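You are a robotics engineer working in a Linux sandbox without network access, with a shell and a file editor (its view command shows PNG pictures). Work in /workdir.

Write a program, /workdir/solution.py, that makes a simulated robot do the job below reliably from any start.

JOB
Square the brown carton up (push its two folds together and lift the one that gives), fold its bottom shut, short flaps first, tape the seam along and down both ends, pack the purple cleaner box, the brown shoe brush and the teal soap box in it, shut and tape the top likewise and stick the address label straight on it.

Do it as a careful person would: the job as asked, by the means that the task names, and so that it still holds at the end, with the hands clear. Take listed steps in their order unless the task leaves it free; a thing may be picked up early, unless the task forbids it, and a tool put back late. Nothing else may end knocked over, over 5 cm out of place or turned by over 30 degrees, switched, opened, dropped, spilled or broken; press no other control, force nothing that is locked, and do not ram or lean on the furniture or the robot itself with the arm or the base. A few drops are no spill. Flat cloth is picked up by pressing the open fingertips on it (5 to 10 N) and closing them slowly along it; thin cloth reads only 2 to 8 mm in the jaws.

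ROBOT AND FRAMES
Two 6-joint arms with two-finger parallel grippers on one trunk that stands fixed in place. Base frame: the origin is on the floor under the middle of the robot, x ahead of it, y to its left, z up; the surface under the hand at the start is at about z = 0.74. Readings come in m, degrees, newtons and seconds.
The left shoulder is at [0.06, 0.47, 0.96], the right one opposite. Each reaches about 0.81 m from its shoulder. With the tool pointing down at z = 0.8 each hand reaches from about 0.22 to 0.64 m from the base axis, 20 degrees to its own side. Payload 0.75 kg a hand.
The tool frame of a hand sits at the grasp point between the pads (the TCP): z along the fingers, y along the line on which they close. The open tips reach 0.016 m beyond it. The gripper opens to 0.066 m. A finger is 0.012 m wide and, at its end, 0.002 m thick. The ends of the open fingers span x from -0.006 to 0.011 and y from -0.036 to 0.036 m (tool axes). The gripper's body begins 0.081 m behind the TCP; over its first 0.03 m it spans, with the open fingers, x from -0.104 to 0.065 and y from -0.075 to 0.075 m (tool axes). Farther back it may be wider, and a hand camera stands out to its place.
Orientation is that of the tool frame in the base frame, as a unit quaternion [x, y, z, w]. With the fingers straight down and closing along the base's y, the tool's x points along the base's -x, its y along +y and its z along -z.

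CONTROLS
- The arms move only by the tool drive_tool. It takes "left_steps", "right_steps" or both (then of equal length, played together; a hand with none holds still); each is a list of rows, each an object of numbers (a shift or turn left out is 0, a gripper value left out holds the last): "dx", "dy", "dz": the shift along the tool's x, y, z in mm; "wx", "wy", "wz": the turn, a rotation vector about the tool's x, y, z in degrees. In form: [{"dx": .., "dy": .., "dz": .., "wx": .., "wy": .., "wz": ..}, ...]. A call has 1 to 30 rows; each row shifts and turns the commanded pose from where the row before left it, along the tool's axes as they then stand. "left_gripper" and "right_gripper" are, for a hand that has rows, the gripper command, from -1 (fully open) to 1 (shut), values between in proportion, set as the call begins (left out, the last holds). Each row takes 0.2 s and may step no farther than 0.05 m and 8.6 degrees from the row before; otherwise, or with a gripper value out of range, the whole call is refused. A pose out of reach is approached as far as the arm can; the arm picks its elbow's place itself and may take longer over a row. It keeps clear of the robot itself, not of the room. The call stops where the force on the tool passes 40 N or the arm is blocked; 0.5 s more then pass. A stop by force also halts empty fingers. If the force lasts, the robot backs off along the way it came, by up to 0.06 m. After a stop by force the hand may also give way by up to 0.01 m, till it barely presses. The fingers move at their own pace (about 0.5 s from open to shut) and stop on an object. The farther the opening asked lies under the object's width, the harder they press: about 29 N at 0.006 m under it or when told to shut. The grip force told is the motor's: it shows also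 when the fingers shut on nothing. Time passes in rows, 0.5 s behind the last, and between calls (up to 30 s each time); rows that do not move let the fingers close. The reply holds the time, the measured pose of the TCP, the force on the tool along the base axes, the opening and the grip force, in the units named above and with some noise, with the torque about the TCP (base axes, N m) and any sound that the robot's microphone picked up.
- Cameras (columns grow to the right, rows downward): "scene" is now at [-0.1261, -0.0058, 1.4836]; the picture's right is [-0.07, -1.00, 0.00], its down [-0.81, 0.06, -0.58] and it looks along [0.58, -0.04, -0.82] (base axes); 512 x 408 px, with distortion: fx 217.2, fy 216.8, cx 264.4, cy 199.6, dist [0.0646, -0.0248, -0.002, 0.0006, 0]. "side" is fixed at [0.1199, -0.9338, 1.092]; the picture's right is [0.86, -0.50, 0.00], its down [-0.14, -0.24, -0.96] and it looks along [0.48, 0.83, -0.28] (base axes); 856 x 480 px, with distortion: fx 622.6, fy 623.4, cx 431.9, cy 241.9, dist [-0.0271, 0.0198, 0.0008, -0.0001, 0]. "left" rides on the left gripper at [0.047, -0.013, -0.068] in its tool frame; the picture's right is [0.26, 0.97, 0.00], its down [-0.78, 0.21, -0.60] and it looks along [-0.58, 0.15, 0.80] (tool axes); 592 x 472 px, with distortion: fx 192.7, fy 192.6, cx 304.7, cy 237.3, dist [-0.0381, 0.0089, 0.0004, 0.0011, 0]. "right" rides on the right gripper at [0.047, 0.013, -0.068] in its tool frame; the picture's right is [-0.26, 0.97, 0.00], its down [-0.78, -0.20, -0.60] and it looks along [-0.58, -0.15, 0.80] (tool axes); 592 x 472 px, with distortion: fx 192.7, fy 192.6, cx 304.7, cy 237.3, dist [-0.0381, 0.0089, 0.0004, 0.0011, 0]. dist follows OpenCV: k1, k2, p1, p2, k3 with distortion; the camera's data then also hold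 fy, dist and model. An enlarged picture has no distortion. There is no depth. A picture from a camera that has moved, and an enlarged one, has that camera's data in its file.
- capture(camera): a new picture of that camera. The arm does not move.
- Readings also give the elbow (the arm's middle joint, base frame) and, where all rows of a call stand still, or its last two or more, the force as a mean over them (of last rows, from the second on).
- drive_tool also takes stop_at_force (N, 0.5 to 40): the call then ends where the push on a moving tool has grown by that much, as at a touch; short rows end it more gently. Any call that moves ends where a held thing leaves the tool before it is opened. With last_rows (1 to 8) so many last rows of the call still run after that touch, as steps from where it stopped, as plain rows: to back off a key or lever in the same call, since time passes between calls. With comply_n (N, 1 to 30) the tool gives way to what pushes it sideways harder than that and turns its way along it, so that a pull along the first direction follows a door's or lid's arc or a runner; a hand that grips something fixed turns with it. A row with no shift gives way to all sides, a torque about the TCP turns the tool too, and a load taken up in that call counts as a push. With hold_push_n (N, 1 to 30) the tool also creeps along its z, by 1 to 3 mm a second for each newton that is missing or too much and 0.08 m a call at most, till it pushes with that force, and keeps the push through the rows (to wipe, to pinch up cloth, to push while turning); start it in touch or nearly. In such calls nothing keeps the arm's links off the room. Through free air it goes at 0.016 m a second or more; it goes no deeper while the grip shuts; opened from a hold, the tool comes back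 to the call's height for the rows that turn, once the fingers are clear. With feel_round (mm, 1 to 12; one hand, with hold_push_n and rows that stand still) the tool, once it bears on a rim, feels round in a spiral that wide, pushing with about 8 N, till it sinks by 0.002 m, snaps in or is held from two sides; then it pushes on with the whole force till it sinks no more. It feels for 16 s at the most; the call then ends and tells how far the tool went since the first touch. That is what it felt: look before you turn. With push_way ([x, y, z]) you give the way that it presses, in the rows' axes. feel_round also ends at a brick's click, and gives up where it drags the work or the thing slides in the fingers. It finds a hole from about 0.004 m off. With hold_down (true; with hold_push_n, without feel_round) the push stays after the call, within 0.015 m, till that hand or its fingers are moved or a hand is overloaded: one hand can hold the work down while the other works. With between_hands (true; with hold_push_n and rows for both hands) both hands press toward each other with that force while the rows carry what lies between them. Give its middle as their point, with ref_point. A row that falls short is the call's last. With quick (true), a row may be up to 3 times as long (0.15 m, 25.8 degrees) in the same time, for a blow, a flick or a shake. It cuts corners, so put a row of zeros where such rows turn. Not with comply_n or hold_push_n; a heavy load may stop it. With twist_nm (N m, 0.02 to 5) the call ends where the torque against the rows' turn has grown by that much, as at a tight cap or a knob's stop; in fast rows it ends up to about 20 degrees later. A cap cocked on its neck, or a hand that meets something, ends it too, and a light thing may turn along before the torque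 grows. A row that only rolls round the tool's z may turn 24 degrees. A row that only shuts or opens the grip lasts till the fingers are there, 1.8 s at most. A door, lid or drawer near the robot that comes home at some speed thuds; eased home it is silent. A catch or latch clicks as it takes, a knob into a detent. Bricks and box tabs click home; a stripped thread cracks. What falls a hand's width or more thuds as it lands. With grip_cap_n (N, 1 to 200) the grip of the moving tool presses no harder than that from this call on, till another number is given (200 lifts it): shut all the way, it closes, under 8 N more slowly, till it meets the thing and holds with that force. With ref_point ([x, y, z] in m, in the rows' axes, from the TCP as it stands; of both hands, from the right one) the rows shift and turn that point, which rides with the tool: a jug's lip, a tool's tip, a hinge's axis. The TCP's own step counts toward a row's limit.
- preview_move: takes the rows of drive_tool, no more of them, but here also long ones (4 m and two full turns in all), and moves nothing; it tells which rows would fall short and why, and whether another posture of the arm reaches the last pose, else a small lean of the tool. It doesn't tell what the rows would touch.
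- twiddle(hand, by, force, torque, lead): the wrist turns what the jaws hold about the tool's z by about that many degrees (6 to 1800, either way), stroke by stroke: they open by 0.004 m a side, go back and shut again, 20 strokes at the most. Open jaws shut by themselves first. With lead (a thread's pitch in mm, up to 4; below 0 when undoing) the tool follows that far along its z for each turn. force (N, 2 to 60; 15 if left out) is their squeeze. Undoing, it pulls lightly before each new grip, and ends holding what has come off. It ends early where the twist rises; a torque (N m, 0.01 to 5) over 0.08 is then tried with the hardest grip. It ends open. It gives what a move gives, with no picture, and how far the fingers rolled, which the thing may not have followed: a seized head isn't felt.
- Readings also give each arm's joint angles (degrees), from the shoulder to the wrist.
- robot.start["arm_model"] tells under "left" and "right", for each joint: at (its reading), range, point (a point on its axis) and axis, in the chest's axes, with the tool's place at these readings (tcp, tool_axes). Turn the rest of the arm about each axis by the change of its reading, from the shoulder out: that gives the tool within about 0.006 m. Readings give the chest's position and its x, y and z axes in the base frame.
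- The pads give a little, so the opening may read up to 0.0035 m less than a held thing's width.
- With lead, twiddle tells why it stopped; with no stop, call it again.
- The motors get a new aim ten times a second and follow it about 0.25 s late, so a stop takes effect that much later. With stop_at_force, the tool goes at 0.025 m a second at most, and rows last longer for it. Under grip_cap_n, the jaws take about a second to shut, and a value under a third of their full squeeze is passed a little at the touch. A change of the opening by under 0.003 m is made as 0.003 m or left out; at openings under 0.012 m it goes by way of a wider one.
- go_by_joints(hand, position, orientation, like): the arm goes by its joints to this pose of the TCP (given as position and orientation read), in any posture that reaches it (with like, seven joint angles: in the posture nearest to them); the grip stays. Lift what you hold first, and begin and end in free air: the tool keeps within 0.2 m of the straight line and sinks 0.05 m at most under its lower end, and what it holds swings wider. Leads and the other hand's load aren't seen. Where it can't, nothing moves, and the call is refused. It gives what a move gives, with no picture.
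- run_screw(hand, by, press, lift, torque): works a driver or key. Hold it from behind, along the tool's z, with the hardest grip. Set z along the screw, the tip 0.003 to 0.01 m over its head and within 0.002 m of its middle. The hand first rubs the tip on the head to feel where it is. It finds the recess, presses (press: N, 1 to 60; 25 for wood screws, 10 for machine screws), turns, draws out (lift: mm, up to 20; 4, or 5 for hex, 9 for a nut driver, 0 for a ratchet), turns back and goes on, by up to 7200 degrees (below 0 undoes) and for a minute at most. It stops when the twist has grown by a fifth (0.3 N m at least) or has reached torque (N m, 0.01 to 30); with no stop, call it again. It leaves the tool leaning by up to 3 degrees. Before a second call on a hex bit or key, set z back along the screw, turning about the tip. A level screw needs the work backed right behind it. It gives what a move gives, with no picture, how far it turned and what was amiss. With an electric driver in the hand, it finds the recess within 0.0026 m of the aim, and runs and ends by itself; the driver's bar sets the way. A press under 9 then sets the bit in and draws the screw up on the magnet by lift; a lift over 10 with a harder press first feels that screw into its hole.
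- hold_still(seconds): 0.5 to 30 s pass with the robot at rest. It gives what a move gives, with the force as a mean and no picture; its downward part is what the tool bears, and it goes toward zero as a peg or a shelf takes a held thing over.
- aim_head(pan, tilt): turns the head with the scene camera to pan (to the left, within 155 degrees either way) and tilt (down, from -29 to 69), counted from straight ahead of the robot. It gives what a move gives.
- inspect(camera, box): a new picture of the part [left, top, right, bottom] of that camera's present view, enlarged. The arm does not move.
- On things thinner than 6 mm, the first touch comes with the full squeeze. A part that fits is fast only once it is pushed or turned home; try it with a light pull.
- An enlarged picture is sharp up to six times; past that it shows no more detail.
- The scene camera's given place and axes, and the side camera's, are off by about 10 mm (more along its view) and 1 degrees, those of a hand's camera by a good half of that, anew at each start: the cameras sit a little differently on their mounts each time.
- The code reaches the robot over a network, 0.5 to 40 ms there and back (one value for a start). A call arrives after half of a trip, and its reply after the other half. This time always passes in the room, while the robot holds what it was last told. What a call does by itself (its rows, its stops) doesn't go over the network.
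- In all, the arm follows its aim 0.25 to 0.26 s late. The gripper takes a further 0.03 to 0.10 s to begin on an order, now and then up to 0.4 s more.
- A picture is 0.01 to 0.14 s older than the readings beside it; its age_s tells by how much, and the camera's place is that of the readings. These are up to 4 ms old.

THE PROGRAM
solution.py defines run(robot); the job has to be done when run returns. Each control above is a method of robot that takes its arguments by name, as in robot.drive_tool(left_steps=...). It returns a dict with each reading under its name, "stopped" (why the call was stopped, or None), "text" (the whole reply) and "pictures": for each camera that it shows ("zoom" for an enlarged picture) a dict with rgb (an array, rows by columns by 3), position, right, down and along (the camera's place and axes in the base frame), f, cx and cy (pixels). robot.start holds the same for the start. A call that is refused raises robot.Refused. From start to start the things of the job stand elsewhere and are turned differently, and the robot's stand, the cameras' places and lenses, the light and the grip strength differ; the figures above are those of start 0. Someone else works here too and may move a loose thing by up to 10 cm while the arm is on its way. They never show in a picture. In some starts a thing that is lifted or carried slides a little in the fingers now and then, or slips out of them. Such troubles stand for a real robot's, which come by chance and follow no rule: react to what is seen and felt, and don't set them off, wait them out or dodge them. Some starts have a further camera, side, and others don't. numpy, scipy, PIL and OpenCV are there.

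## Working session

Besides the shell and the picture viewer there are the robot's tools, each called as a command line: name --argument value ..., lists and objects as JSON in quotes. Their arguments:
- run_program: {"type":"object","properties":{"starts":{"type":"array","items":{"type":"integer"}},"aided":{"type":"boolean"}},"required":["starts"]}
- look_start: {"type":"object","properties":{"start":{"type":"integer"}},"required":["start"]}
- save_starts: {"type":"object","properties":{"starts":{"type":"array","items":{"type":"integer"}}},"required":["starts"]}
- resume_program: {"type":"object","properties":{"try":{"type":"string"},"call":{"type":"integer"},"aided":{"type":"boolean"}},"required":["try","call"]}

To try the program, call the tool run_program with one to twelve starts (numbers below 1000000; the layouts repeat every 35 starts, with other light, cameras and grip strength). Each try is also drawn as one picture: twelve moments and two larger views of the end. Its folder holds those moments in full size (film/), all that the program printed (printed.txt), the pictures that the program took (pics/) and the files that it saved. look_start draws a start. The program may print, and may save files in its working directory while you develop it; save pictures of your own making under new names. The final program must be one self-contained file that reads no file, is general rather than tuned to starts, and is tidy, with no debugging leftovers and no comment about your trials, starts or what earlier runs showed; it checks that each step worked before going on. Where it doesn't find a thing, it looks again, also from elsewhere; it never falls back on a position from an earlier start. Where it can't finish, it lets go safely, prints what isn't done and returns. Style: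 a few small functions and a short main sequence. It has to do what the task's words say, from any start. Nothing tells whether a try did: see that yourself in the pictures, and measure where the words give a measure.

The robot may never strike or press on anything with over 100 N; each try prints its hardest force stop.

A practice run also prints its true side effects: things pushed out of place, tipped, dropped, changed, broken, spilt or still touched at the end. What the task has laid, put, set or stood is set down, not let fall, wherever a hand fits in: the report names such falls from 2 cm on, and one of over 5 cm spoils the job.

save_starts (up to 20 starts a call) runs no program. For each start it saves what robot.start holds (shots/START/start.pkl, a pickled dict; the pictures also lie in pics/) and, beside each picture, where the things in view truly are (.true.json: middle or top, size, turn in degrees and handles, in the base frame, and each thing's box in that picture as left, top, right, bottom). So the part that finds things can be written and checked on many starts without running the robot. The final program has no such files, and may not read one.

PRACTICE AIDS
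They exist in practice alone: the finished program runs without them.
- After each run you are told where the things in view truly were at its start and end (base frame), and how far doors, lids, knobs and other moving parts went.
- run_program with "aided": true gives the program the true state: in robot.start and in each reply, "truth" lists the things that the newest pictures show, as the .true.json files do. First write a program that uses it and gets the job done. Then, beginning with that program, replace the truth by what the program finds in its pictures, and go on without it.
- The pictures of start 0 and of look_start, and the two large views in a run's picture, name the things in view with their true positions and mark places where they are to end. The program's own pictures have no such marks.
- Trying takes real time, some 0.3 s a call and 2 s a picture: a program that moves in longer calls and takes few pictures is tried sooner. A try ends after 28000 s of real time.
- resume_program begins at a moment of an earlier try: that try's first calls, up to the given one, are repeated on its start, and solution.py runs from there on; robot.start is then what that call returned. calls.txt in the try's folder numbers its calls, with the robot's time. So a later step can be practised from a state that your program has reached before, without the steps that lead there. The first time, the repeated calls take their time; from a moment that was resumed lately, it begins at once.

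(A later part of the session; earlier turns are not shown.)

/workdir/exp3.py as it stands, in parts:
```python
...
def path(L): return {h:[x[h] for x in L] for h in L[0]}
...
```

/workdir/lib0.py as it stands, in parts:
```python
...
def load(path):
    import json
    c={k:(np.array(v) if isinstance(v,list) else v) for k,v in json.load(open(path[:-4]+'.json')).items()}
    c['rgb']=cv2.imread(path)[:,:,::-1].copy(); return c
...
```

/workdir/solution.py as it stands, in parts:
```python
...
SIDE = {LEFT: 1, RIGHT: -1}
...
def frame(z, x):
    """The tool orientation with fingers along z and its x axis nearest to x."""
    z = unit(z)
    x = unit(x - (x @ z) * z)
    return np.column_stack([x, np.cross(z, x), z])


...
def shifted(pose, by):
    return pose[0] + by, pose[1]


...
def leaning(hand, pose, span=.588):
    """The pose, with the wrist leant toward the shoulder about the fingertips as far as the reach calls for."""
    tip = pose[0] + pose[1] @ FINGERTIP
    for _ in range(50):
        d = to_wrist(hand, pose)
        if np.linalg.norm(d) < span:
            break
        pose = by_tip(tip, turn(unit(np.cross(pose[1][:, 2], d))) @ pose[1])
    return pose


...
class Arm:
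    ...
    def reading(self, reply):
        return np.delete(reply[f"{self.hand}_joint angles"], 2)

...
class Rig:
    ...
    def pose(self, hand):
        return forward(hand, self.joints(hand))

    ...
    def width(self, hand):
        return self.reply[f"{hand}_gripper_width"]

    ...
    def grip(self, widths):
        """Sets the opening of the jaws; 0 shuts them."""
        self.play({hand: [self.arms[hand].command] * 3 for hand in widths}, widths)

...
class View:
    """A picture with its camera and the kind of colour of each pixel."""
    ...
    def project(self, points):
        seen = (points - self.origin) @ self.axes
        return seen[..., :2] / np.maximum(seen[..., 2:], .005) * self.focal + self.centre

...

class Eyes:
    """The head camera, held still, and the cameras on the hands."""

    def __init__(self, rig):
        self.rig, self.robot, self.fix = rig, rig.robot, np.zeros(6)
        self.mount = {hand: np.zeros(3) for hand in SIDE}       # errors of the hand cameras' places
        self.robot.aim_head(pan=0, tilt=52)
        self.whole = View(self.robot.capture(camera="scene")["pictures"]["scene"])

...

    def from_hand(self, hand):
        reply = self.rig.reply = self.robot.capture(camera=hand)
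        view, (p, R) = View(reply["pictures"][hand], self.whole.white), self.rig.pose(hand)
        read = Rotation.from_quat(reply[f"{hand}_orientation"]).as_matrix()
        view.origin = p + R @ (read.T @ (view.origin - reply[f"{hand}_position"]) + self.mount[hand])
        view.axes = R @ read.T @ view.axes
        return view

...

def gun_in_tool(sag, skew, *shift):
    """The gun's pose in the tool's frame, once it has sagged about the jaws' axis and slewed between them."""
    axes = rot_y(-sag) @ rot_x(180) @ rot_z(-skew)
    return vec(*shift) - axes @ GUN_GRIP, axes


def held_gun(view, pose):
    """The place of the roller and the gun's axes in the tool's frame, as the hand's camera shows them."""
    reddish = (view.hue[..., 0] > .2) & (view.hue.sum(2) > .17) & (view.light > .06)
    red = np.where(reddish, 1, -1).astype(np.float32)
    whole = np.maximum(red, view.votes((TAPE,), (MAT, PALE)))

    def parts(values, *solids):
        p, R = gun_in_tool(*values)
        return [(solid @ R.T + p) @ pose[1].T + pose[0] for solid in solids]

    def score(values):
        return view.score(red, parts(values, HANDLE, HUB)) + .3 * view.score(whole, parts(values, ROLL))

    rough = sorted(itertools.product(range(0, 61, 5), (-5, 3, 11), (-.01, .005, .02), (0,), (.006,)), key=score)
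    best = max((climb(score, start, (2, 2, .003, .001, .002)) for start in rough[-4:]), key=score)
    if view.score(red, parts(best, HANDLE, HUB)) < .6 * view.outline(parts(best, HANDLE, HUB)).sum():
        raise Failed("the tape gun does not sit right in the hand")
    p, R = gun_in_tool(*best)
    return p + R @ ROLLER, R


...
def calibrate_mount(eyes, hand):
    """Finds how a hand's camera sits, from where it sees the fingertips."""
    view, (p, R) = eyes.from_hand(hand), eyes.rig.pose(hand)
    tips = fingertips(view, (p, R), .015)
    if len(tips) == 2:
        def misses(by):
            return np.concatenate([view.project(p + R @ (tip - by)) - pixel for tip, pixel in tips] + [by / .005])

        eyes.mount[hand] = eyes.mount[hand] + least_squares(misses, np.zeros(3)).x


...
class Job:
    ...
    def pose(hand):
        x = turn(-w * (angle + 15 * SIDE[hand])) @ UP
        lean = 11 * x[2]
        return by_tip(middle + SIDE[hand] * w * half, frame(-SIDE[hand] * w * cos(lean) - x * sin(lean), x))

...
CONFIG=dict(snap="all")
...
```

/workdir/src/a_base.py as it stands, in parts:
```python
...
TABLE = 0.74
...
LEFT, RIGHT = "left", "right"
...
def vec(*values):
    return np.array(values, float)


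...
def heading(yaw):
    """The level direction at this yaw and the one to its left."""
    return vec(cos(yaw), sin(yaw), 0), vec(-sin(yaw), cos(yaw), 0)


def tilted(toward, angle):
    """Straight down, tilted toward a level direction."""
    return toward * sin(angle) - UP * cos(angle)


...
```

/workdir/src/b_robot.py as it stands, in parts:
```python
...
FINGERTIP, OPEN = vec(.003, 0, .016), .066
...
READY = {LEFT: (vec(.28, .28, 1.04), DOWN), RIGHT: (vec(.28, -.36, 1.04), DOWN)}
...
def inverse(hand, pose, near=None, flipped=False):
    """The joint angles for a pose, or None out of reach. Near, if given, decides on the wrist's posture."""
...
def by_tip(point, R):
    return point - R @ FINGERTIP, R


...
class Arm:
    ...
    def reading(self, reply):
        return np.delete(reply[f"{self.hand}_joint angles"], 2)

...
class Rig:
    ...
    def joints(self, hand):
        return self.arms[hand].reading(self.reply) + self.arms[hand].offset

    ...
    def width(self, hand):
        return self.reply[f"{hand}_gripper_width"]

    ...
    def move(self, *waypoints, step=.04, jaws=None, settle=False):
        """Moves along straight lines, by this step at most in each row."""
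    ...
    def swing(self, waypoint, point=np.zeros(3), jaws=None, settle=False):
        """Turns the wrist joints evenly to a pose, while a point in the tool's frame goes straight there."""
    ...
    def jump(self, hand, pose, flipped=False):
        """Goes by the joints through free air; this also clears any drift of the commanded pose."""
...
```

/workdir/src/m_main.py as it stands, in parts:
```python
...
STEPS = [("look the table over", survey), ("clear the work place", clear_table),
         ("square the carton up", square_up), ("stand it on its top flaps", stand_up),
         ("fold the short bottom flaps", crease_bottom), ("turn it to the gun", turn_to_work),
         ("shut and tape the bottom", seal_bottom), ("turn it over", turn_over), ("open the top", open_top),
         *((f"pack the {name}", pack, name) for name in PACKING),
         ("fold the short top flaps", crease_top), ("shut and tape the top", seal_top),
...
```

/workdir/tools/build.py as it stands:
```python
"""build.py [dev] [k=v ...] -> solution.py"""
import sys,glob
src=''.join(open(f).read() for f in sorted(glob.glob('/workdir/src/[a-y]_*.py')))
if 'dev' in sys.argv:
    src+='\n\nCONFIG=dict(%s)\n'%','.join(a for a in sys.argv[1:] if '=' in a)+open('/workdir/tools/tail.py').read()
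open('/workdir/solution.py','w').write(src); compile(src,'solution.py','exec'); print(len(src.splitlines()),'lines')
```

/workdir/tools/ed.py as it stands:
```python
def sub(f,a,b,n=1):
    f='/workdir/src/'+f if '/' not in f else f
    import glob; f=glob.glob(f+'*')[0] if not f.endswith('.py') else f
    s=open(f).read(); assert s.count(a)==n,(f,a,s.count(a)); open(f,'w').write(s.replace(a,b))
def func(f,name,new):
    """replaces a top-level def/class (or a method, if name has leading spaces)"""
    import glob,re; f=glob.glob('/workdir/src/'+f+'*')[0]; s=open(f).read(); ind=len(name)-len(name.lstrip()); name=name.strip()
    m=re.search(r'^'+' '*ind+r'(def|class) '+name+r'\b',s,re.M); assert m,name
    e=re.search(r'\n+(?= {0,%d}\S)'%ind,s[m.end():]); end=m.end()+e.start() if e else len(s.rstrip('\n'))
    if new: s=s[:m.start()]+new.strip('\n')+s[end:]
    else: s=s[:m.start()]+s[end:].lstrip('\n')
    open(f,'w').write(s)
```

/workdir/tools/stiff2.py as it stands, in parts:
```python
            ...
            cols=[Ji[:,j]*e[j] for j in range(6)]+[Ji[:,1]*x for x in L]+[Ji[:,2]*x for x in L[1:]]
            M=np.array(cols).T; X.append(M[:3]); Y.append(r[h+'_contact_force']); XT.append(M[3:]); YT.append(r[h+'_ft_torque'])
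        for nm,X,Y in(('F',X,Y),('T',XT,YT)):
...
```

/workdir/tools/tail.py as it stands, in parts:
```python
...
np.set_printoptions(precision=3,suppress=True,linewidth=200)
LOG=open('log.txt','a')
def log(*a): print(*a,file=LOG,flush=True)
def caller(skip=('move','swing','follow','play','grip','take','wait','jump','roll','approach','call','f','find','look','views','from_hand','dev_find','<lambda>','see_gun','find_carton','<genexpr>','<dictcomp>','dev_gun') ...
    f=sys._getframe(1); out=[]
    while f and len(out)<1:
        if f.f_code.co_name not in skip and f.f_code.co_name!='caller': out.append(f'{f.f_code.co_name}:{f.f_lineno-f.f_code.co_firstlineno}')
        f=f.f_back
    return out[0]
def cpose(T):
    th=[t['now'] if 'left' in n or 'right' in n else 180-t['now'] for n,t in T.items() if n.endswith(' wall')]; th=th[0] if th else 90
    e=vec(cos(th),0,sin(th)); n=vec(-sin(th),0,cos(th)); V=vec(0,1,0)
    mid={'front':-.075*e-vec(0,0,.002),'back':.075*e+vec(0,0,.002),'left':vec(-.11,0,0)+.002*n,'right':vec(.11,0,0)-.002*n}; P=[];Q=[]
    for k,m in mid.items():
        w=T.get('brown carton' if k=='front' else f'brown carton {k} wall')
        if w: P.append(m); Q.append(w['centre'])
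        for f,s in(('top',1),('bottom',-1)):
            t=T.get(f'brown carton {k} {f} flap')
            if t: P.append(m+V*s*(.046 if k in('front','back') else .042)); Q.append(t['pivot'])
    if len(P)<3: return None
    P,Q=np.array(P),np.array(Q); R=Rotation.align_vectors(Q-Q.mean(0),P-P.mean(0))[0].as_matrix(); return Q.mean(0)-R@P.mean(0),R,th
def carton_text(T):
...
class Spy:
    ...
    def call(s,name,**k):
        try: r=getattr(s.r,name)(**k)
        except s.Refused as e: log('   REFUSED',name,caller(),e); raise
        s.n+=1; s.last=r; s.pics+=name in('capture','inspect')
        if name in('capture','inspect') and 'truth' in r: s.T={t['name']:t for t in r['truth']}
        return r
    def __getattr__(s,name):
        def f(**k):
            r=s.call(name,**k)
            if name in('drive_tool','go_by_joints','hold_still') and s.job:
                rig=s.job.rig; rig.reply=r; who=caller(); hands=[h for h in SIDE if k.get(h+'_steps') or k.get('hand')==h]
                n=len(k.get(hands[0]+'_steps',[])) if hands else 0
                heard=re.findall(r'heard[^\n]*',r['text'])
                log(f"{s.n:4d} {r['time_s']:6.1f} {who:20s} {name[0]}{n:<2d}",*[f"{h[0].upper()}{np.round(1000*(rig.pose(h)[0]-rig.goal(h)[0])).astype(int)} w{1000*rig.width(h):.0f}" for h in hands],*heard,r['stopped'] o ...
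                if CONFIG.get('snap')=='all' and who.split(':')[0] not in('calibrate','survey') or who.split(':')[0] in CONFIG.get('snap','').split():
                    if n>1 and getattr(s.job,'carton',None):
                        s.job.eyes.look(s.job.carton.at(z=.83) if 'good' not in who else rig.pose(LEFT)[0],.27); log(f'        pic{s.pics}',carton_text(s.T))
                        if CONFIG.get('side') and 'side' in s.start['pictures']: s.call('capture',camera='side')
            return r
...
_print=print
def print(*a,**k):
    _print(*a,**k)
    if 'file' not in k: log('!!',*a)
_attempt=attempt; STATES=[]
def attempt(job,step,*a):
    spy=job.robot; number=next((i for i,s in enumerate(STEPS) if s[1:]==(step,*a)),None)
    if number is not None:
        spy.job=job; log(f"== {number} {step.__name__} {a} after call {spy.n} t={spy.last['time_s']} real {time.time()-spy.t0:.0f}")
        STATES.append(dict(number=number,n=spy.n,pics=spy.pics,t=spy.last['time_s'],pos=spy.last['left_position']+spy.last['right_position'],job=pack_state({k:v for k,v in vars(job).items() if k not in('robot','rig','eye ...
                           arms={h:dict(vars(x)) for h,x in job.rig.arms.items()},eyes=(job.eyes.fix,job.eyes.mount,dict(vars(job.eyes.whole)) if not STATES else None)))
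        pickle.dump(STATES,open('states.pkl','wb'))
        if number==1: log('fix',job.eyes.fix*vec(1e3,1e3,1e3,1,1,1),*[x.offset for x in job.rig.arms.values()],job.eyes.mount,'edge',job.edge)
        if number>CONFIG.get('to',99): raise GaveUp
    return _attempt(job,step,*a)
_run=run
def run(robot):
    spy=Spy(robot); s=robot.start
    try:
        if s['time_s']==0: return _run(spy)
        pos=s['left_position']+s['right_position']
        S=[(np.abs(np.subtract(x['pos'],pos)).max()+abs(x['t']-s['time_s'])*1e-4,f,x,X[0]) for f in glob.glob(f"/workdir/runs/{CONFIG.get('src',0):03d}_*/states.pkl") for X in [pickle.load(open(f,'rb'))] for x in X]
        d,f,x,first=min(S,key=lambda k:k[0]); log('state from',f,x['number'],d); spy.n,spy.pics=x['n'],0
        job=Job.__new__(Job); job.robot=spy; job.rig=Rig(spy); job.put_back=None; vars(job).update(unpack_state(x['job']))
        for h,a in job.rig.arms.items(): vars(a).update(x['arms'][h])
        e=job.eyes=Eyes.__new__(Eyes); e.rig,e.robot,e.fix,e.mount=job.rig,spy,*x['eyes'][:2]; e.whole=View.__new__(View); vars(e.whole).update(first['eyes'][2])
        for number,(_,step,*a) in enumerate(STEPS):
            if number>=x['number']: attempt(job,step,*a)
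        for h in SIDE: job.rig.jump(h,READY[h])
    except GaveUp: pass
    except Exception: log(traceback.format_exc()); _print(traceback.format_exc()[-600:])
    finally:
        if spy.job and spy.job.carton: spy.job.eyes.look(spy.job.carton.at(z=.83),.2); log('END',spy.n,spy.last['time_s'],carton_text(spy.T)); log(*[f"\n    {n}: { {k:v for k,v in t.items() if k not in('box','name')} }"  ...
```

```bash
cd /workdir/tools; python - <<'E'
from ed import *
func('e','    from_hand','''
    def from_hand(self, hand):
        view, (p, R) = View(self.robot.capture(camera=hand)["pictures"][hand], self.whole.white), self.rig.pose(hand)
        view.origin, view.axes = p + R @ self.mount[hand][0], R @ self.mount[hand][1]
        return view
''')
sub('e','''        self.mount = {hand: np.zeros(3) for hand in SIDE}       # errors of the hand cameras' places
''','''        self.mount = {hand: mount_of(rig.robot.start, hand) for hand in SIDE}
''')
sub('e','class Eyes:','''def mount_of(reply, hand):
    """The pose of a hand's camera in the tool's frame."""
    view, R = View(reply["pictures"][hand]), Rotation.from_quat(reply[f"{hand}_orientation"]).as_matrix()
    return R.T @ (view.origin - reply[f"{hand}_position"]), R.T @ view.axes


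class Eyes:''')
sub('f','eyes.mount[hand] = eyes.mount[hand] + least_squares(misses, np.zeros(3)).x','eyes.mount[hand] = shifted(eyes.mount[hand], least_squares(misses, np.zeros(3)).x)')
T='/workdir/tools/tail.py'
sub(T,"s.n+=1; s.last=r; s.pics+=name in('capture','inspect')","s.n+=1; s.last=r if 'time_s' in r else s.last; s.pics=s.n")
sub(T,"spy.n,spy.pics=x['n'],0","spy.n=x['n']")
E
cat > fake.py <<'E'
"""smoke test of solution.py with a kinematic robot and the start's pictures"""
import sys,os,pickle,numpy as np,cv2
os.makedirs('/tmp/fake',exist_ok=True); os.chdir('/tmp/fake'); open('log.txt','w').close()
S={}; exec(compile(open('/workdir/solution.py').read(),'solution.py','exec'),S); R_=S['Rotation']
class Robot:
    class Refused(Exception): pass
    def __init__(s,n):
        s.start=pickle.load(open(f'/workdir/shots/{n}/start.pkl','rb')); s.t=0; s.w={}; s.q={}; s.c={}
        for h in('left','right'): s.q[h]=np.delete(s.start[h+'_joint angles'],2); s.c[h]=S['forward'](h,s.q[h]); s.w[h]=.066
    def rep(s):
        r=dict(stopped=None,text='heard: rip',time_s=s.t,pictures={})
        for h,q in s.q.items():
            p,R=S['forward'](h,q); r|={h+'_position':p.tolist(),h+'_orientation':R_.from_matrix(R).as_quat().tolist(),h+'_joint angles':np.insert(q,2,0).tolist(),h+'_gripper_width':s.w[h],h+'_contact_force':[0,0,0]}
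        return r
    def drive_tool(s,**k):
        import json; json.dumps(k)
        for h in s.q:
            for row in k.get(h+'_steps',[]):
                d=np.array([row[x] for x in('dx','dy','dz')])/1000; w=np.array([row[x] for x in('wx','wy','wz')]); assert np.linalg.norm(d)<=.05 and np.linalg.norm(w)<=8.6
                p,R=s.c[h]; s.c[h]=(p+R@d,R@S['turn'](w)); q=S['inverse'](h,s.c[h],s.q[h]); s.q[h]=s.q[h] if q is None else q
            if h+'_gripper' in k: assert h+'_steps' in k; s.w[h]=(1-k[h+'_gripper'])*.033
        assert len({len(v) for n,v in k.items() if 'steps' in n})==1
        s.t+=1; return s.rep()
    def go_by_joints(s,hand,position,orientation,like):
        s.c[hand]=(np.array(position),R_.from_quat(orientation).as_matrix()); s.q[hand]=S['inverse'](hand,s.c[hand],np.delete(like,2)); return s.rep()
    def hold_still(s,seconds): return s.rep()
    def aim_head(s,pan,tilt): return s.rep()
    def capture(s,camera): return dict(pictures={camera:s.start['pictures'][camera]})
    def inspect(s,camera,box):
        import json; json.dumps(box); c=dict(s.start['pictures'][camera]); K=np.array([[c['f'],0,c['cx']],[0,c['fy'],c['cy']],[0,0,1]]); k=512/(box[2]-box[0])
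        K2=np.array([[c['f']*k,0,(c['cx']-box[0])*k],[0,c['f']*k,(c['cy']-box[1])*k],[0,0,1]]); m=cv2.initUndistortRectifyMap(K,np.array(c['dist']),None,K2,(512,408),cv2.CV_32FC1)
        c.update(rgb=cv2.remap(c['rgb'],*m,cv2.INTER_CUBIC),f=K2[0,0],cx=K2[0,2],cy=K2[1,2]); del c['fy'],c['dist']; return dict(pictures={'zoom':c})
real=S['fingertips']
S['fingertips']=lambda view,pose,reach:real(view,pose,reach) if reach<.02 else [(t,view.project(pose[0]+pose[1]@t)) for t in(S['vec'](0,.033,.016),S['vec'](0,-.033,.016))]
if len(sys.argv)>2:
    first=S['Eyes'].find; S['Eyes'].find=lambda s,g,reach=.3:first(s,g,reach) if s.rig.robot.n<60 else g
    S['Rig'].take=lambda s,hands,a,b:(s.grip({h:b-.004 for h in hands}))
    S['held_gun']=lambda v,p:(lambda p,R:(p+R@S['ROLLER'],R))(*S['gun_in_tool'](35,0,0,0,.006)); S['Rig'].lag=lambda s,h:.003
S['run'](Robot(int(sys.argv[1])))
E
python build.py dev snap=\"all\" && python fake.py 9 x; head -c 2500 /tmp/fake/log.txt; tail -5 /tmp/fake/log.txt
```

```text
1825 lines
survey: the label is not to be seen
seal_bottom: no tape on the seam and the near end
seal_bottom: no tape on the seam and the near end
seal_bottom: no tape on the seam and the near end
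seal_bottom: no tape on the seam and the near end
Not done: shut and tape the bottom; turn it over; open the top; pack the cleaner box; pack the shoe brush; pack the soap box; fold the short top flaps; shut and tape the top; stick the label on
== 0 survey () after call 2 t=0 real 0
   4    0.0 survey:4             g0  L[ -1 430 -18] w66 heard: rip 
   5    0.0 survey:4             g0  R[ -73 -325   15] w66 heard: rip 
   6    1.0 survey:5             d3  L[0 0 0] w66 R[0 0 0] w66 heard: rip 
   8    2.0 calibrate:4          d21 L[ 2 -2  2] w66 R[2 2 2] w66 heard: rip 
  11    3.0 calibrate:4          d9  L[ 3 -3  3] w66 R[3 3 3] w66 heard: rip 
  14    4.0 calibrate:4          d12 L[ 0 -1 15] w66 R[ 0  1 15] w66 heard: rip 
  17    5.0 calibrate:4          d11 L[ 1 -2  3] w66 R[1 2 3] w66 heard: rip 
  20    6.0 calibrate:4          d19 L[4 1 5] w66 R[ 4 -1  5] w66 heard: rip 
  23    7.0 calibrate:4          d4  L[ 2 -1 22] w66 R[ 2  1 22] w66 heard: rip 
  26    8.0 calibrate:4          d6  L[-4  1 16] w66 R[-4 -1 16] w66 heard: rip 
  29    9.0 calibrate:4          d11 L[2 1 8] w66 R[ 2 -1  8] w66 heard: rip 
  32   10.0 calibrate:4          d30 L[ 20  11 -26] w66 R[ 20 -11 -26] w66 heard: rip 
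  33   11.0 calibrate:4          d13 L[-1  1 -1] w66 R[-1 -1 -1] w66 heard: rip 
  36   12.0 survey:8             d30 L[3 0 3] w66 R[ 3 -1  3] w66 heard: rip 
     FIND FAILED pic43 Label(x=0.8167986810944394, y=0.32794607176768664, yaw=3.0, size=(0.09, 0.06, 0.075), colours=(1,), name='label') | -
!! survey: the label is not to be seen
  44   13.0 let_go:11            d3  L[3 0 3] w66 R[ 3 -1  3] w66 heard: rip 
  45   14.0 let_go:11            d3  L[2 0 3] w66 R[ 2 -1  3] w66 heard: rip 
  46   15.0 let_go:11            d2  L[2 0 3] w66 R[ 2 -1  3] w66 heard: rip 
  47   15.0 let_go:11            g0  L[   0 -220  -50] w66 heard: rip 
  48   15.0 let_go:11            g0  R[  0 190 -50] w66 heard: rip 
  50   15.0 survey:4             g0  L[  0 220  10] w66 heard: rip 
  51   15.0 survey:4             g0  R[   0 -190   10] w66 heard: rip 
  52   16.0 survey:5             d3  L[0 0 0] w66 R[0 0 0] w66 heard: rip 
  54   17.0 calibrate:4          d21 L[ 2 -2  2] w66 R[2 2 2] w66 heard: rip 
  57   18.0 calibrate:4          d9  L[ 3 -3  3] w66 R[3 3 3] w66 heard: rip 
  60   19.0 calibrate:4          d12 L[ 0 -1 15] w66 R[ 0  1 15] w66 heard: rip 
  63   20.0 calibrate:4          d11 L[ 1 -2  3] w66 R[1 2 3] w66 heard: rip 
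  66   21.0 calibrate:4          d19 L[4 1 5] w66 R[ 4 -1  5] w66 heard: rip 
  69   22.0 calibrate:4          d4  L[ 2 -1 22] w66 R[ 2  1 22] w66 heard: rip 
  72   23.0 calibrate:4          d6  L[-4  1 16] w66 R[-4 -1 16] w66 heard: rip 
  75   24.0 calibrate:4          d11 L[2 1 8]  935  456.0 let_go:11            g0  L[-121  229   10] w66 heard: rip 
 936  456.0 let_go:11            g0  R[-114  140   10] w66 heard: rip 
!! Not done: shut and tape the bottom; turn it over; open the top; pack the cleaner box; pack the shoe brush; pack the soap box; fold the short top flaps; shut and tape the top; stick the label on
END 937 456 -
```

run_program --starts '[5,22]' --aided true

```text
start 5: the program ran to its end; ended at 210 s after 215 calls; force stops 4, the hardest at 42 N; side effects: none; picture: runs/071_start5/film.png
truly, at the start (base frame, m): brown carton middle [0.474, -0.001, 0.742], turned -88.0 degrees; purple cleaner box middle [0.288, 0.168, 0.761], turned -93.0 degrees; brown carton inside top [0.434, -0.002, 0.818], turned -88.0 degrees; brown shoe brush middle [0.436, 0.203, 0.756], turned -80.0 degrees; teal soap box middle [0.297, 0.042, 0.754], turned -168.0 degrees; address label middle [0.595, 0.175, 0.815], turned -94.0 degrees; brown carton front bottom flap middle [0.39, -0.003, 0.742], turned to 0.0 degrees (shut 90.0, open 0.0); brown carton back bottom flap middle [0.394, -0.153, 0.751], turned to 0.0 degrees (shut 90.0, open 0.0); brown carton left bottom flap middle [0.393, 0.032, 0.748], turned to 0.0 degrees (shut 90.0, open 0.0); brown carton left wall middle [0.473, 0.034, 0.748], turned to 2.0 degrees (shut 90.0, open 0.0); brown carton back wall middle [0.478, -0.151, 0.751], turned to 178.0 degrees (shut 90.0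, open 0.0); label feeder middle [0.633, 0.172, 0.777], turned -94.0 degrees; brown carton left top flap middle [0.553, 0.036, 0.748], turned to 0.0 degrees (shut 90.0, open 0.0); brown carton front top flap middle [0.557, 0.001, 0.742], turned to 0.0 degrees (shut 90.0, open 0.0); brown carton back top flap middle [0.561, -0.149, 0.751], turned to 0.0 degrees (shut 90.0, open 0.0); folded teal t-shirt middle [0.428, 0.513, 0.771], turned -89.0 degrees
truly, at the end (base frame, m): brown carton middle [0.356, 0.033, 0.742], turned -89.0 degrees; purple cleaner box middle [0.483, 0.316, 0.761], turned 3.0 degrees; brown carton inside top [0.317, 0.033, 0.818], turned -89.0 degrees; brown shoe brush middle [0.333, 0.685, 0.756], turned -1.0 degrees; teal soap box middle [0.461, 0.709, 0.754], turned -180.0 degrees; address label middle [0.595, 0.175, 0.815], turned -94.0 degrees; red tape gun middle [0.424, -0.369, 0.769], turned -7.0 degrees; brown carton right bottom flap middle [0.278, -0.152, 0.744], turned to 0.1 degrees (shut 90.0, open 0.0); brown carton left bottom flap middle [0.276, 0.068, 0.748], turned to 0.0 degrees (shut 90.0, open 0.0); brown carton right wall middle [0.358, -0.152, 0.744], turned to 2.0 degrees (shut 90.0, open 0.0); yellow knob middle [0.313, -0.582, 0.75], turned 90.0 degrees; brown carton left wall middle [0.356, 0.068, 0.748], turned to 2.0 degrees (shut 90.0, open 0.0); brown carton back bottom flap middle [0.274, -0.117, 0.751], turned to 0.0 degrees (shut 90.0, open 0.0); folded teal t-shirt middle [0.428, 0.513, 0.771], turned -89.0 degrees; brown carton back wall middle [0.358, -0.117, 0.751], turned to 178.0 degrees (shut 90.0, open 0.0); brown carton front bottom flap middle [0.272, 0.033, 0.742], turned to 0.1 degrees (shut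 90.0, open 0.0)
truly, parts that move: brown carton front bottom flap turns from 90 (shut) to 0 (open) degrees: 0 at the start, 0 to 0.1 on the way, 0.1 at the end; brown carton back bottom flap turns from 90 (shut) to 0 (open) degrees: 0 at the start, 0 to 0 on the way, 0 at the end; brown carton left bottom flap turns from 90 (shut) to 0 (open) degrees: 0 at the start, 0 to 0 on the way, 0 at the end; brown carton left wall turns from 90 (shut) to 0 (open) degrees: 2 at the start, 2 to 2 on the way, 2 at the end; brown carton back wall turns from 90 (shut) to 0 (open) degrees: 178 at the start, 178 to 178 on the way, 178 at the end; brown carton left top flap turns from 90 (shut) to 0 (open) degrees: 0 at the start, 0 to 0 on the way, 0 at the end; brown carton front top flap turns from 90 (shut) to 0 (open) degrees: 0 at the start, 0 to 0.1 on the way, 0.1 at the end; brown carton back top flap turns from 90 (shut) to 0 (open) degrees: 0 at the start, 0 to 0 on the way, 0 at the end
square_up: stopped in row 7 (right hand): the force on the tool passed its limit at 40 N (the readings are from after the stop); the commanded pose is now the measured one
square_up: stopped in row 8 (right hand): the force on the tool passed its limit at 42 N (the readings are from after the stop); the commanded pose is now the measured one
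square_up: stopped in row 8 (right hand): the force on the tool passed its limit at 40 N (the readings are from after the stop); the commanded pose is now the measured one
square_up: stopped in row 8 (right hand): the force on the tool passed its limit at 40 N (the readings are from after the stop); the commanded pose is now the measured one
Not done: square the carton up; stand it on its top flaps; fold the short bottom flaps; turn it to the gun; shut and tape the bottom; turn it over; open the top; pack the cleaner box; pack the shoe brush; pack the soap box; fold the short top flaps; shut and tape the top; stick the label on

start 22: the program ran to its end; ended at 175 s after 196 calls; force stops 4, the hardest at 50 N; side effects: none; picture: runs/071_start22/film.png
truly, at the start (base frame, m): brown carton middle [0.418, -0.253, 0.742], turned -94.0 degrees; purple cleaner box middle [0.32, -0.041, 0.761], turned -96.0 degrees; brown carton inside top [0.379, -0.251, 0.818], turned -94.0 degrees; brown shoe brush middle [0.452, -0.056, 0.756], turned -54.0 degrees; teal soap box middle [0.448, 0.081, 0.754], turned 78.0 degrees; address label middle [0.545, 0.013, 0.815], turned -89.0 degrees; brown carton back wall middle [0.408, -0.403, 0.751], turned to 178.0 degrees (shut 90.0, open 0.0); brown carton back bottom flap middle [0.325, -0.397, 0.751], turned to 0.0 degrees (shut 90.0, open 0.0); brown carton back top flap middle [0.492, -0.409, 0.751], turned to 0.0 degrees (shut 90.0, open 0.0); brown carton front bottom flap middle [0.335, -0.248, 0.742], turned to 0.0 degrees (shut 90.0, open 0.0); brown carton left wall middle [0.421, -0.218, 0.748], turned to 2.0 degrees (shut 90.0, open 0.0); brown carton left bottom flap middle [0.341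, -0.213, 0.748], turned to 0.0 degrees (shut 90.0, open 0.0); brown carton front top flap middle [0.502, -0.259, 0.742], turned to 0.0 degrees (shut 90.0, open 0.0); brown carton left top flap middle [0.5, -0.224, 0.748], turned to 0.0 degrees (shut 90.0, open 0.0); folded teal t-shirt middle [0.428, 0.313, 0.771], turned -89.0 degrees; folded teal t-shirt middle [0.431, 0.317, 0.75], turned -91.0 degrees
truly, at the end (base frame, m): brown carton middle [0.435, -0.249, 0.742], turned -96.0 degrees; purple cleaner box middle [0.413, 0.489, 0.761], turned -1.0 degrees; brown carton inside top [0.396, -0.245, 0.818], turned -96.0 degrees; brown shoe brush middle [0.293, 0.51, 0.756], turned -90.0 degrees; teal soap box middle [0.549, 0.498, 0.754], turned 89.0 degrees; address label middle [0.545, 0.013, 0.815], turned -89.0 degrees; brown carton back bottom flap middle [0.337, -0.39, 0.751], turned to 0.0 degrees (shut 90.0, open 0.0); folded teal t-shirt middle [0.428, 0.313, 0.771], turned -89.0 degrees; brown carton back wall middle [0.421, -0.398, 0.751], turned to 178.0 degrees (shut 90.0, open 0.0); brown carton front bottom flap middle [0.352, -0.241, 0.742], turned to 0.1 degrees (shut 90.0, open 0.0); folded teal t-shirt middle [0.431, 0.317, 0.75], turned -91.0 degrees; brown carton left bottom flap middle [0.359, -0.207, 0.748], turned to 0.0 degrees (shut 90.0, open 0.0); brown carton left wall middle [0.438, -0.214, 0.748], turned to 2.0 degrees (shut 90.0, open 0.0); brown carton back top flap middle [0.504, -0.407, 0.751], turned to 0.0 degrees (shut 90.0, open 0.0); brown carton front top flap middle [0.518, -0.257, 0.742], turned to 0.1 degrees (shut 90.0, open 0.0); brown carton left top flap middle [0.518, -0.222, 0.748], turned to 0.0 degrees (shut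 90.0, open 0.0)
truly, parts that move: brown carton back wall turns from 90 (shut) to 0 (open) degrees: 178 at the start, 178 to 178 on the way, 178 at the end; brown carton back bottom flap turns from 90 (shut) to 0 (open) degrees: 0 at the start, 0 to 0 on the way, 0 at the end; brown carton back top flap turns from 90 (shut) to 0 (open) degrees: 0 at the start, 0 to 0 on the way, 0 at the end; brown carton front bottom flap turns from 90 (shut) to 0 (open) degrees: 0 at the start, 0 to 0.1 on the way, 0.1 at the end; brown carton left wall turns from 90 (shut) to 0 (open) degrees: 2 at the start, 2 to 2 on the way, 2 at the end; brown carton left bottom flap turns from 90 (shut) to 0 (open) degrees: 0 at the start, 0 to 0 on the way, 0 at the end; brown carton front top flap turns from 90 (shut) to 0 (open) degrees: 0 at the start, 0 to 0.1 on the way, 0.1 at the end; brown carton left top flap turns from 90 (shut) to 0 (open) degrees: 0 at the start, 0 to 0 on the way, 0 at the end
square_up: stopped in row 7 (right hand): the force on the tool passed its limit at 50 N (the readings are from after the stop); the commanded pose is now the measured one
square_up: stopped in row 7 (right hand): the force on the tool passed its limit at 47 N (the readings are from after the stop); the commanded pose is now the measured one
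square_up: stopped in row 7 (right hand): the force on the tool passed its limit at 47 N (the readings are from after the stop); the commanded pose is now the measured one
square_up: stopped in row 7 (right hand): the force on the tool passed its limit at 46 N (the readings are from after the stop); the commanded pose is now the measured one
Not done: square the carton up; stand it on its top flaps; fold the short bottom flaps; turn it to the gun; shut and tape the bottom; turn it over; open the top; pack the cleaner box; pack the shoe brush; pack the soap box; fold the short top flaps; shut and tape the top; stick the label on
```

```bash
cd /workdir; cut -c1-190 runs/071_start5/log.txt | grep -v "^        pic" | head -110
```

```text
== 0 survey () after call 2 t=1.3 real 4
   4    3.2 survey:4             g0  L[-85 301  30] w66 
   5    5.5 survey:4             g0  R[  -2 -492   15] w66 
   6    6.7 survey:5             d3  L[ 2  0 -4] w66 R[ 1  0 -5] w66 
   8   11.6 calibrate:4          d21 L[-1 -2 -3] w66 R[-1  0 -1] w66 
  11   14.1 calibrate:4          d9  L[-1  1 -3] w66 R[-2 -3 -1] w66 
  14   17.4 calibrate:4          d12 L[-1  1  0] w66 R[ 0 -2  0] w66 
  17   20.3 calibrate:4          d11 L[-1  0 -2] w66 R[ 0  0 -2] w66 
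  20   25.1 calibrate:4          d19 L[ 1  2 -2] w66 R[ 2 -3 -1] w66 
  23   26.8 calibrate:4          d4  L[0 2 0] w66 R[-1  0  0] w66 
  26   28.7 calibrate:4          d6  L[1 1 2] w66 R[0 0 0] w66 
  29   31.6 calibrate:4          d11 L[0 0 1] w66 R[0 1 0] w66 
  32   38.4 calibrate:4          d30 L[ 20  11 -26] w66 R[ 19 -11 -27] w66 
  33   41.5 calibrate:4          d13 L[-1  0 -2] w66 R[ 0 -1 -2] w66 
  36   48.4 survey:8             d29 L[-1  0 -2] w66 R[-1  0 -2] w66 
     find pic40 survey:12 label (0.593 0.167 -4) err[-2 -8] 0 z0.815 tilt0 0.1s
     find pic41 survey:13 cleaner box (0.288 0.163 -94) err[ 0 -5] -1 z0.761 tilt0 0.1s
     find pic42 survey:13 shoe brush (0.436 0.197 -82) err[ 0 -6] -2 z0.756 tilt0 0.1s
     find pic43 survey:13 soap box (0.296 0.038 10) err[-1 -4] -2 z0.754 tilt0 0.1s
     find pic44 survey:14 tape gun (0.420 -0.368 -7) err[-4  1] 0 z0.769 tilt0 0.3s
     find pic45 survey:15 carton (0.472 -0.006 -90) 0.1s
== 1 clear_table () after call 45 t=48.4 real 110
fix [-9.092 10.089  3.005  0.001  0.382 -0.489] [ 0.567  0.25   0.194  0.661 -2.409  0.181] [-0.296 -0.238  0.284 -0.909  1.22   5.139] {'left': (array([ 0.047, -0.012, -0.067]), array([[ 0.
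       [ 0.967,  0.205,  0.153],
       [-0.001, -0.595,  0.803]])), 'right': (array([ 0.053,  0.014, -0.071]), array([[-0.256, -0.776, -0.576],
       [ 0.967, -0.205, -0.154],
       [ 0.002, -0.596,  0.803]]))} edge 0.23900000000000007
     find pic46 park:1 cleaner box (0.288 0.163 -95) err[ 0 -5] -2 z0.761 tilt0 0.1s
  47   54.2 take_good:8          d18 L[-3  0 -1] w60 
     find pic49 take_good:8 cleaner box (0.288 0.163 -95) err[ 0 -5] -2 z0.761 tilt0 0.1s
  50   55.6 take_good:13         d3  L[-3 -1  1] w60 
  52   56.4 take_good:13         d1  L[ 2  2 -3] w60 
  53   57.1 take_good:13         d1  L[-1 -2  4] w60 
  54   58.5 take_good:14         d4  L[-4 -1  0] w60 
  56   59.3 take_good:14         d1  L[2 1 0] w60 
  57   60.0 take_good:14         d1  L[ 1 -1  3] w60 
  58   61.4 take_good:15         d3  L[ 0 -1  4] w41 
  60   63.4 take_good:17         d7  L[-1 -2  3] w41 
  62   66.8 set_down:2           d14 L[-1  2  0] w41 
  64   68.6 set_down:3           d6  L[1 3 0] w41 
  66   69.5 set_down:3           d1  L[-2 -1 -2] w41 
  67   70.2 set_down:3           d1  L[ 1 -1  1] w41 
  68   72.1 set_down:4           d7  L[1 0 2] w41 
  70   74.0 set_down:8           d3  L[1 0 2] w59 
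  72   76.0 set_down:9           d7  L[3 1 8] w59 
     find pic74 park:1 shoe brush (0.436 0.197 -82) err[ 0 -6] -2 z0.756 tilt0 0.1s
  75   79.1 take_good:8          d12 L[ 1 -2  3] w59 
     find pic77 take_good:8 shoe brush (0.436 0.197 -82) err[ 0 -6] -2 z0.756 tilt0 0.1s
  78   80.5 take_good:13         d3  L[ 0 -4  2] w59 
  80   81.4 take_good:13         d1  L[2 2 0] w59 
  81   82.1 take_good:13         d1  L[-1 -1  0] w59 
  82   83.4 take_good:14         d4  L[-3 -1  1] w59 
  84   84.2 take_good:14         d1  L[2 3 0] w59 
  85   85.0 take_good:14         d1  L[ 0 -3  2] w59 
  86   86.3 take_good:15         d3  L[-1 -3  3] w39 
  88   88.3 take_good:17         d7  L[-1 -5  4] w39 
  90   92.3 set_down:2           d14 L[4 2 1] w31 
  92   94.1 set_down:3           d6  L[3 2 5] w32 
  94   94.9 set_down:3           d1  L[ 0 -1 -1] w31 
  95   96.8 set_down:4           d7  L[3 1 8] w31 
  97   98.2 set_down:8           d3  L[-1 -2 -5] w49 
  99  100.3 set_down:9           d7  L[1 0 0] w49 
     find pic101 park:1 soap box (0.297 0.038 11) err[ 0 -4] -1 z0.754 tilt0 0.1s
 102  104.6 take_good:8          d18 L[ 0  1 -3] w63 
     find pic104 take_good:8 soap box (0.297 0.038 11) err[ 0 -4] -1 z0.754 tilt0 0.1s
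 105  105.9 take_good:13         d3  L[-2  2 -5] w63 
 107  106.7 take_good:13         d1  L[2 0 3] w63 
 108  107.6 take_good:13         d1  L[-1 -1 -2] w63 
 109  109.0 take_good:14         d4  L[-2  0 -4] w63 
 111  109.8 take_good:14         d1  L[2 0 2] w63 
 112  110.6 take_good:14         d1  L[-2  0 -3] w63 
 113  111.9 take_good:15         d3  L[-2  1 -4] w44 
 115  114.1 take_good:17         d7  L[-2 -1  4] w44 
 117  119.1 set_down:2           d19 L[1 2 0] w44 
 119  120.9 set_down:3           d6  L[-2  2  1] w44 
 121  121.7 set_down:3           d1  L[ 1 -5 -2] w44 
 122  122.5 set_down:3           d1  L[0 3 0] w44 
 123  124.4 set_down:4           d7  L[-1  4  2] w44 
 125  126.5 set_down:8           d3  L[-1  3  1] w62 
 127  128.5 set_down:9           d7  L[0 3 7] w62 
== 2 square_up () after call 128 t=128.5 real 319
     find pic129 square_up:3 carton (0.473 -0.008 -88) 0.1s
     find pic130 slide_flat:4 carton (0.472 -0.007 -90) 0.1s
 131  132.4 slide_flat:6         d15 R[0 0 2] w66 
     find pic133 slide_flat:6 carton (0.472 -0.007 -90) err[-4 -6  0] | c[ 0.476 -0.076  0.746] yaw-88.5 uz-0.00 vz0.00 th2  0.1s
 134  134.2 slide_flat:8         d5  R[-3  0  0] w66 
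 136  136.7 slide_flat:9         d7  R[ 3  5 24] w66 stopped in row 7 (right hand): the force on the tool passed its limit at 40 N (the readings are from after the stop); the commanded pose 
!! square_up: stopped in row 7 (right hand): the force on the tool passed its limit at 40 N (the readings are from after the stop); the commanded pose is now the measured one
 138  138.3 let_go:11            d3  L[ 1  3 11] w66 R[0 0 0] w66 
 140  139.7 let_go:11            d3  L[ 0  3 -2] w66 R[ 0  0 -1] w66 
 142  141.7 let_go:11            d7  L[ 0  3 -6] w66 R[-1 -1 -3] w66 
 144  143.9 let_go:11            g0  L[-190 -420    3] w66 
 145  146.1 let_go:11            g0  R[-193 -269    4] w66 
     find pic146 square_up:3 carton (0.479 -0.002 -89) err[-3 -6 -2] | c[ 0.483 -0.07   0.746] yaw-88.7 uz-0.00 vz0.00 th2  0.1s
     find pic147 slide_flat:4 carton (0.479 -0.001 -90) err[-4 -5  0] | c[ 0.483 -0.07   0.746] yaw-88.7 uz-0.00 vz0.00 th2  0.1s
 148  149.3 slide_flat:6         d12 R[-1  2  0] w66 
     find pic150 slide_flat:6 carton (0.479 -0.001 -90) err[-4 -6  0] | c[ 0.482 -0.07   0.746] yaw-88.6 uz-0.00 vz0.00 th2  0.1s
 151  151.0 slide_flat:8         d5  R[-2  1 -1] w66 
 153  153.1 slide_flat:9         d7  R[ 1  4 22] w66 
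 155  156.2 slide_flat:10        d12 R[13  3 24] w66 
 157  158.0 slide_flat:11        d6  R[-1 -1  0] w66 
     find pic159 slide_flat:4 carton (0.351 0.031 -90) err[-6 -2  0] | c[ 0.357 -0.042  0.746] yaw-89.5 uz-0.00 vz0.00 th2  0.1s
 160  161.2 square_up:6          d12 L[-3  1 -3] w0 R[ 1 -1  0] w66 
     find pic162 square_up:6 carton (0.352 0.029 -90) err[-6 -4  0] | c[ 0.357 -0.042  0.746] yaw-89.5 uz0.00 vz-0.00 th2  0.1s
 163  163.1 feel_table:2         d6  L[-1  0 -1] w0 R[-3 -3 -2] w66 
 165  163.9 feel_table:2         d1  R[3 1 1] w66 
 166  164.7 feel_table:2         d1  R[ 0 -1  1] w66 
 167  167.1 feel_table:3         d8  L[0 0 5] w0 R[4 0 9] w66 stopped in row 8 (right hand): the force on the tool passed its limit at 42 N (the readings are from after the stop); the comman
!! square_up: stopped in row 8 (right hand): the force on the tool passed its limit at 42 N (the readings are from after the stop); the commanded pose is now the measured one
 169  169.0 let_go:11            d3  L[ 0 -5  5] w14 R[0 0 0] w66 
```

```bash
cd /workdir/tools; python - <<'E'
from ed import *
T='/workdir/tools/tail.py'
sub(T,"""w{1000*rig.width(h):.0f}" for h in hands]""","""w{1000*rig.width(h):.0f} F{np.linalg.norm(r[h+'_contact_force']):.0f}" for h in hands]""")
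sub(T,"""                heard=re""","""                for h in hands: a=rig.arms[h]; pickle.dump((s.n,who,h,name,n,a.joints-a.offset,a.way,a.bias,inverse(h,a.command,a.reading(r)),a.reading(r),r[h+'_contact_force'],r[h+'_ft_torque'],r['stopped']),DATA); DATA.flush()
                heard=re""")
sub(T,"r['stopped'] or '')","re.sub(r'the force on the tool passed its limit| ?\\(the readings.*','',r['stopped'] or ''))")
sub(T,"LOG=open('log.txt','a')","LOG=open('log.txt','a'); DATA=open('data.pkl','ab')")
sub(T,"job.eyes.mount,'edge'","job.eyes.mount[RIGHT][0],'edge'")
sub(T,"if 'file' not in k: log('!!',*a)","if 'file' not in k: log('!!',str(a[0])[:90])")
sub(T,"    _print(*a,**k)\n","    _print(*([str(a[0])[:90]] if 'file' not in k else a),**k)\n")
sub(T,"_run=run\n","_run=run\nif os.path.exists('/workdir/tools/exp.py') and CONFIG.get('exp'): exec(open('/workdir/tools/exp.py').read())\n")
sub(T,"        for number,(_,step,*a) in enumerate(STEPS):\n            if number>=x","        spy.job=job\n        if CONFIG.get('exp'): return globals()[CONFIG['exp']](job)\n        for number,(_,step,*a) in enumerate(STEPS):\n            if number>=x")
E
cat > exp.py <<'E'
def stiff(job):
    rig=job.rig; rig.swing(READY,jaws={LEFT:0,RIGHT:OPEN})
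    for h,x,y,tilt,az in((RIGHT,.3,-.25,35,90),(RIGHT,.33,-.25,0,90),(RIGHT,.3,-.05,0,90),(LEFT,.33,.2,40,-90),(LEFT,.3,.08,20,-90)):
        u,v=heading(az); R=frame(tilted(u,tilt),vec(-1,0,0))
        P=lambda z:{h:by_tip(vec(x,y,TABLE+z)+R[:,1]*(np.sign(-R[2,1])*OPEN/2 if h==RIGHT and tilt else 0),R)}
        try:
            rig.swing(P(.1)); rig.move(P(.012),step=.02)
            for z in np.arange(.008,-.026,-.004):
                rig.move(P(z),step=.004); log('      z',round(z*1000),np.array(rig.reply[h+'_contact_force']),np.array(rig.reply[h+'_ft_torque']),np.round(rig.joints(h)-rig.arms[h].joints,2))
        except Failed as e: log('stop',np.array(rig.reply[h+'_contact_force']))
        rig.move(P(.12)); rig.jump(h,READY[h])
E
python build.py dev src=71 exp=\"stiff\"
```

```text
1829 lines
```

resume_program --try "071_start5" --call 128 --aided true

```text
start 5: the program ran to its end; ended at 192 s after 46 calls; force stops 5, the hardest at 68 N; side effects: none; picture: runs/072_start5/film.png
truly, at the start (base frame, m): brown carton middle [0.474, -0.001, 0.742], turned -88.0 degrees; purple cleaner box middle [0.288, 0.168, 0.761], turned -93.0 degrees; brown carton inside top [0.434, -0.002, 0.818], turned -88.0 degrees; brown shoe brush middle [0.436, 0.203, 0.756], turned -80.0 degrees; teal soap box middle [0.297, 0.042, 0.754], turned -168.0 degrees; address label middle [0.595, 0.175, 0.815], turned -94.0 degrees; brown carton front bottom flap middle [0.39, -0.003, 0.742], turned to 0.0 degrees (shut 90.0, open 0.0); brown carton back bottom flap middle [0.394, -0.153, 0.751], turned to 0.0 degrees (shut 90.0, open 0.0); brown carton left bottom flap middle [0.393, 0.032, 0.748], turned to 0.0 degrees (shut 90.0, open 0.0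); brown carton left wall middle [0.473, 0.034, 0.748], turned to 2.0 degrees (shut 90.0, open 0.0); brown carton back wall middle [0.478, -0.151, 0.751], turned to 178.0 degrees (shut 90.0, open 0.0); label feeder middle [0.633, 0.172, 0.777], turned -94.0 degrees; brown carton left top flap middle [0.553, 0.036, 0.748], turned to 0.0 degrees (shut 90.0, open 0.0); brown carton front top flap middle [0.557, 0.001, 0.742], turned to 0.0 degrees (shut 90.0, open 0.0); brown carton back top flap middle [0.561, -0.149, 0.751], turned to 0.0 degrees (shut 90.0, open 0.0); folded teal t-shirt middle [0.428, 0.513, 0.771], turned -89.0 degrees
truly, at the end (base frame, m): brown carton middle [0.474, -0.001, 0.742], turned -88.0 degrees; purple cleaner box middle [0.483, 0.316, 0.761], turned 3.0 degrees; brown carton inside top [0.434, -0.002, 0.818], turned -88.0 degrees; brown shoe brush middle [0.333, 0.685, 0.756], turned -1.0 degrees; teal soap box middle [0.461, 0.709, 0.754], turned -180.0 degrees; address label middle [0.595, 0.175, 0.815], turned -94.0 degrees; red tape gun middle [0.424, -0.368, 0.769], turned -4.0 degrees; brown carton right bottom flap middle [0.399, -0.188, 0.744], turned to -0.0 degrees (shut 90.0, open 0.0); yellow knob middle [0.313, -0.582, 0.75], turned 90.0 degrees; brown carton back bottom flap middle [0.394, -0.153, 0.751], turned to 0.0 degrees (shut 90.0, open 0.0); folded teal t-shirt middle [0.428, 0.513, 0.771], turned -89.0 degrees; red toe brush middle [0.404, -0.635, 0.786], turned -90.0 degrees; brown carton left bottom flap middle [0.393, 0.032, 0.748], turned to 0.0 degrees (shut 90.0, open 0.0); brown carton back wall middle [0.478, -0.151, 0.751], turned to 178.0 degrees (shut 90.0, open 0.0); folded teal t-shirt middle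 [0.431, 0.517, 0.75], turned -91.0 degrees; yellow knob middle [0.313, -0.65, 0.75], turned 90.0 degrees
truly, parts that move: brown carton front bottom flap turns from 90 (shut) to 0 (open) degrees: 0 at the start, 0 to 0 on the way, 0 at the end; brown carton back bottom flap turns from 90 (shut) to 0 (open) degrees: 0 at the start, 0 to 0 on the way, 0 at the end; brown carton left bottom flap turns from 90 (shut) to 0 (open) degrees: 0 at the start, 0 to 0 on the way, 0 at the end; brown carton left wall turns from 90 (shut) to 0 (open) degrees: 2 at the start, 2 to 2 on the way, 2 at the end; brown carton back wall turns from 90 (shut) to 0 (open) degrees: 178 at the start, 178 to 178 on the way, 178 at the end; brown carton left top flap turns from 90 (shut) to 0 (open) degrees: 0 at the start, 0 to 0 on the way, 0 at the end; brown carton front top flap turns from 90 (shut) to 0 (open) degrees: 0 at the start, 0 to 0 on the way, 0 at the end; brown carton back top flap turns from 90 (shut) to 0 (open) degrees: 0 at the start, 0 to 0 on the way, 0 at the end
```

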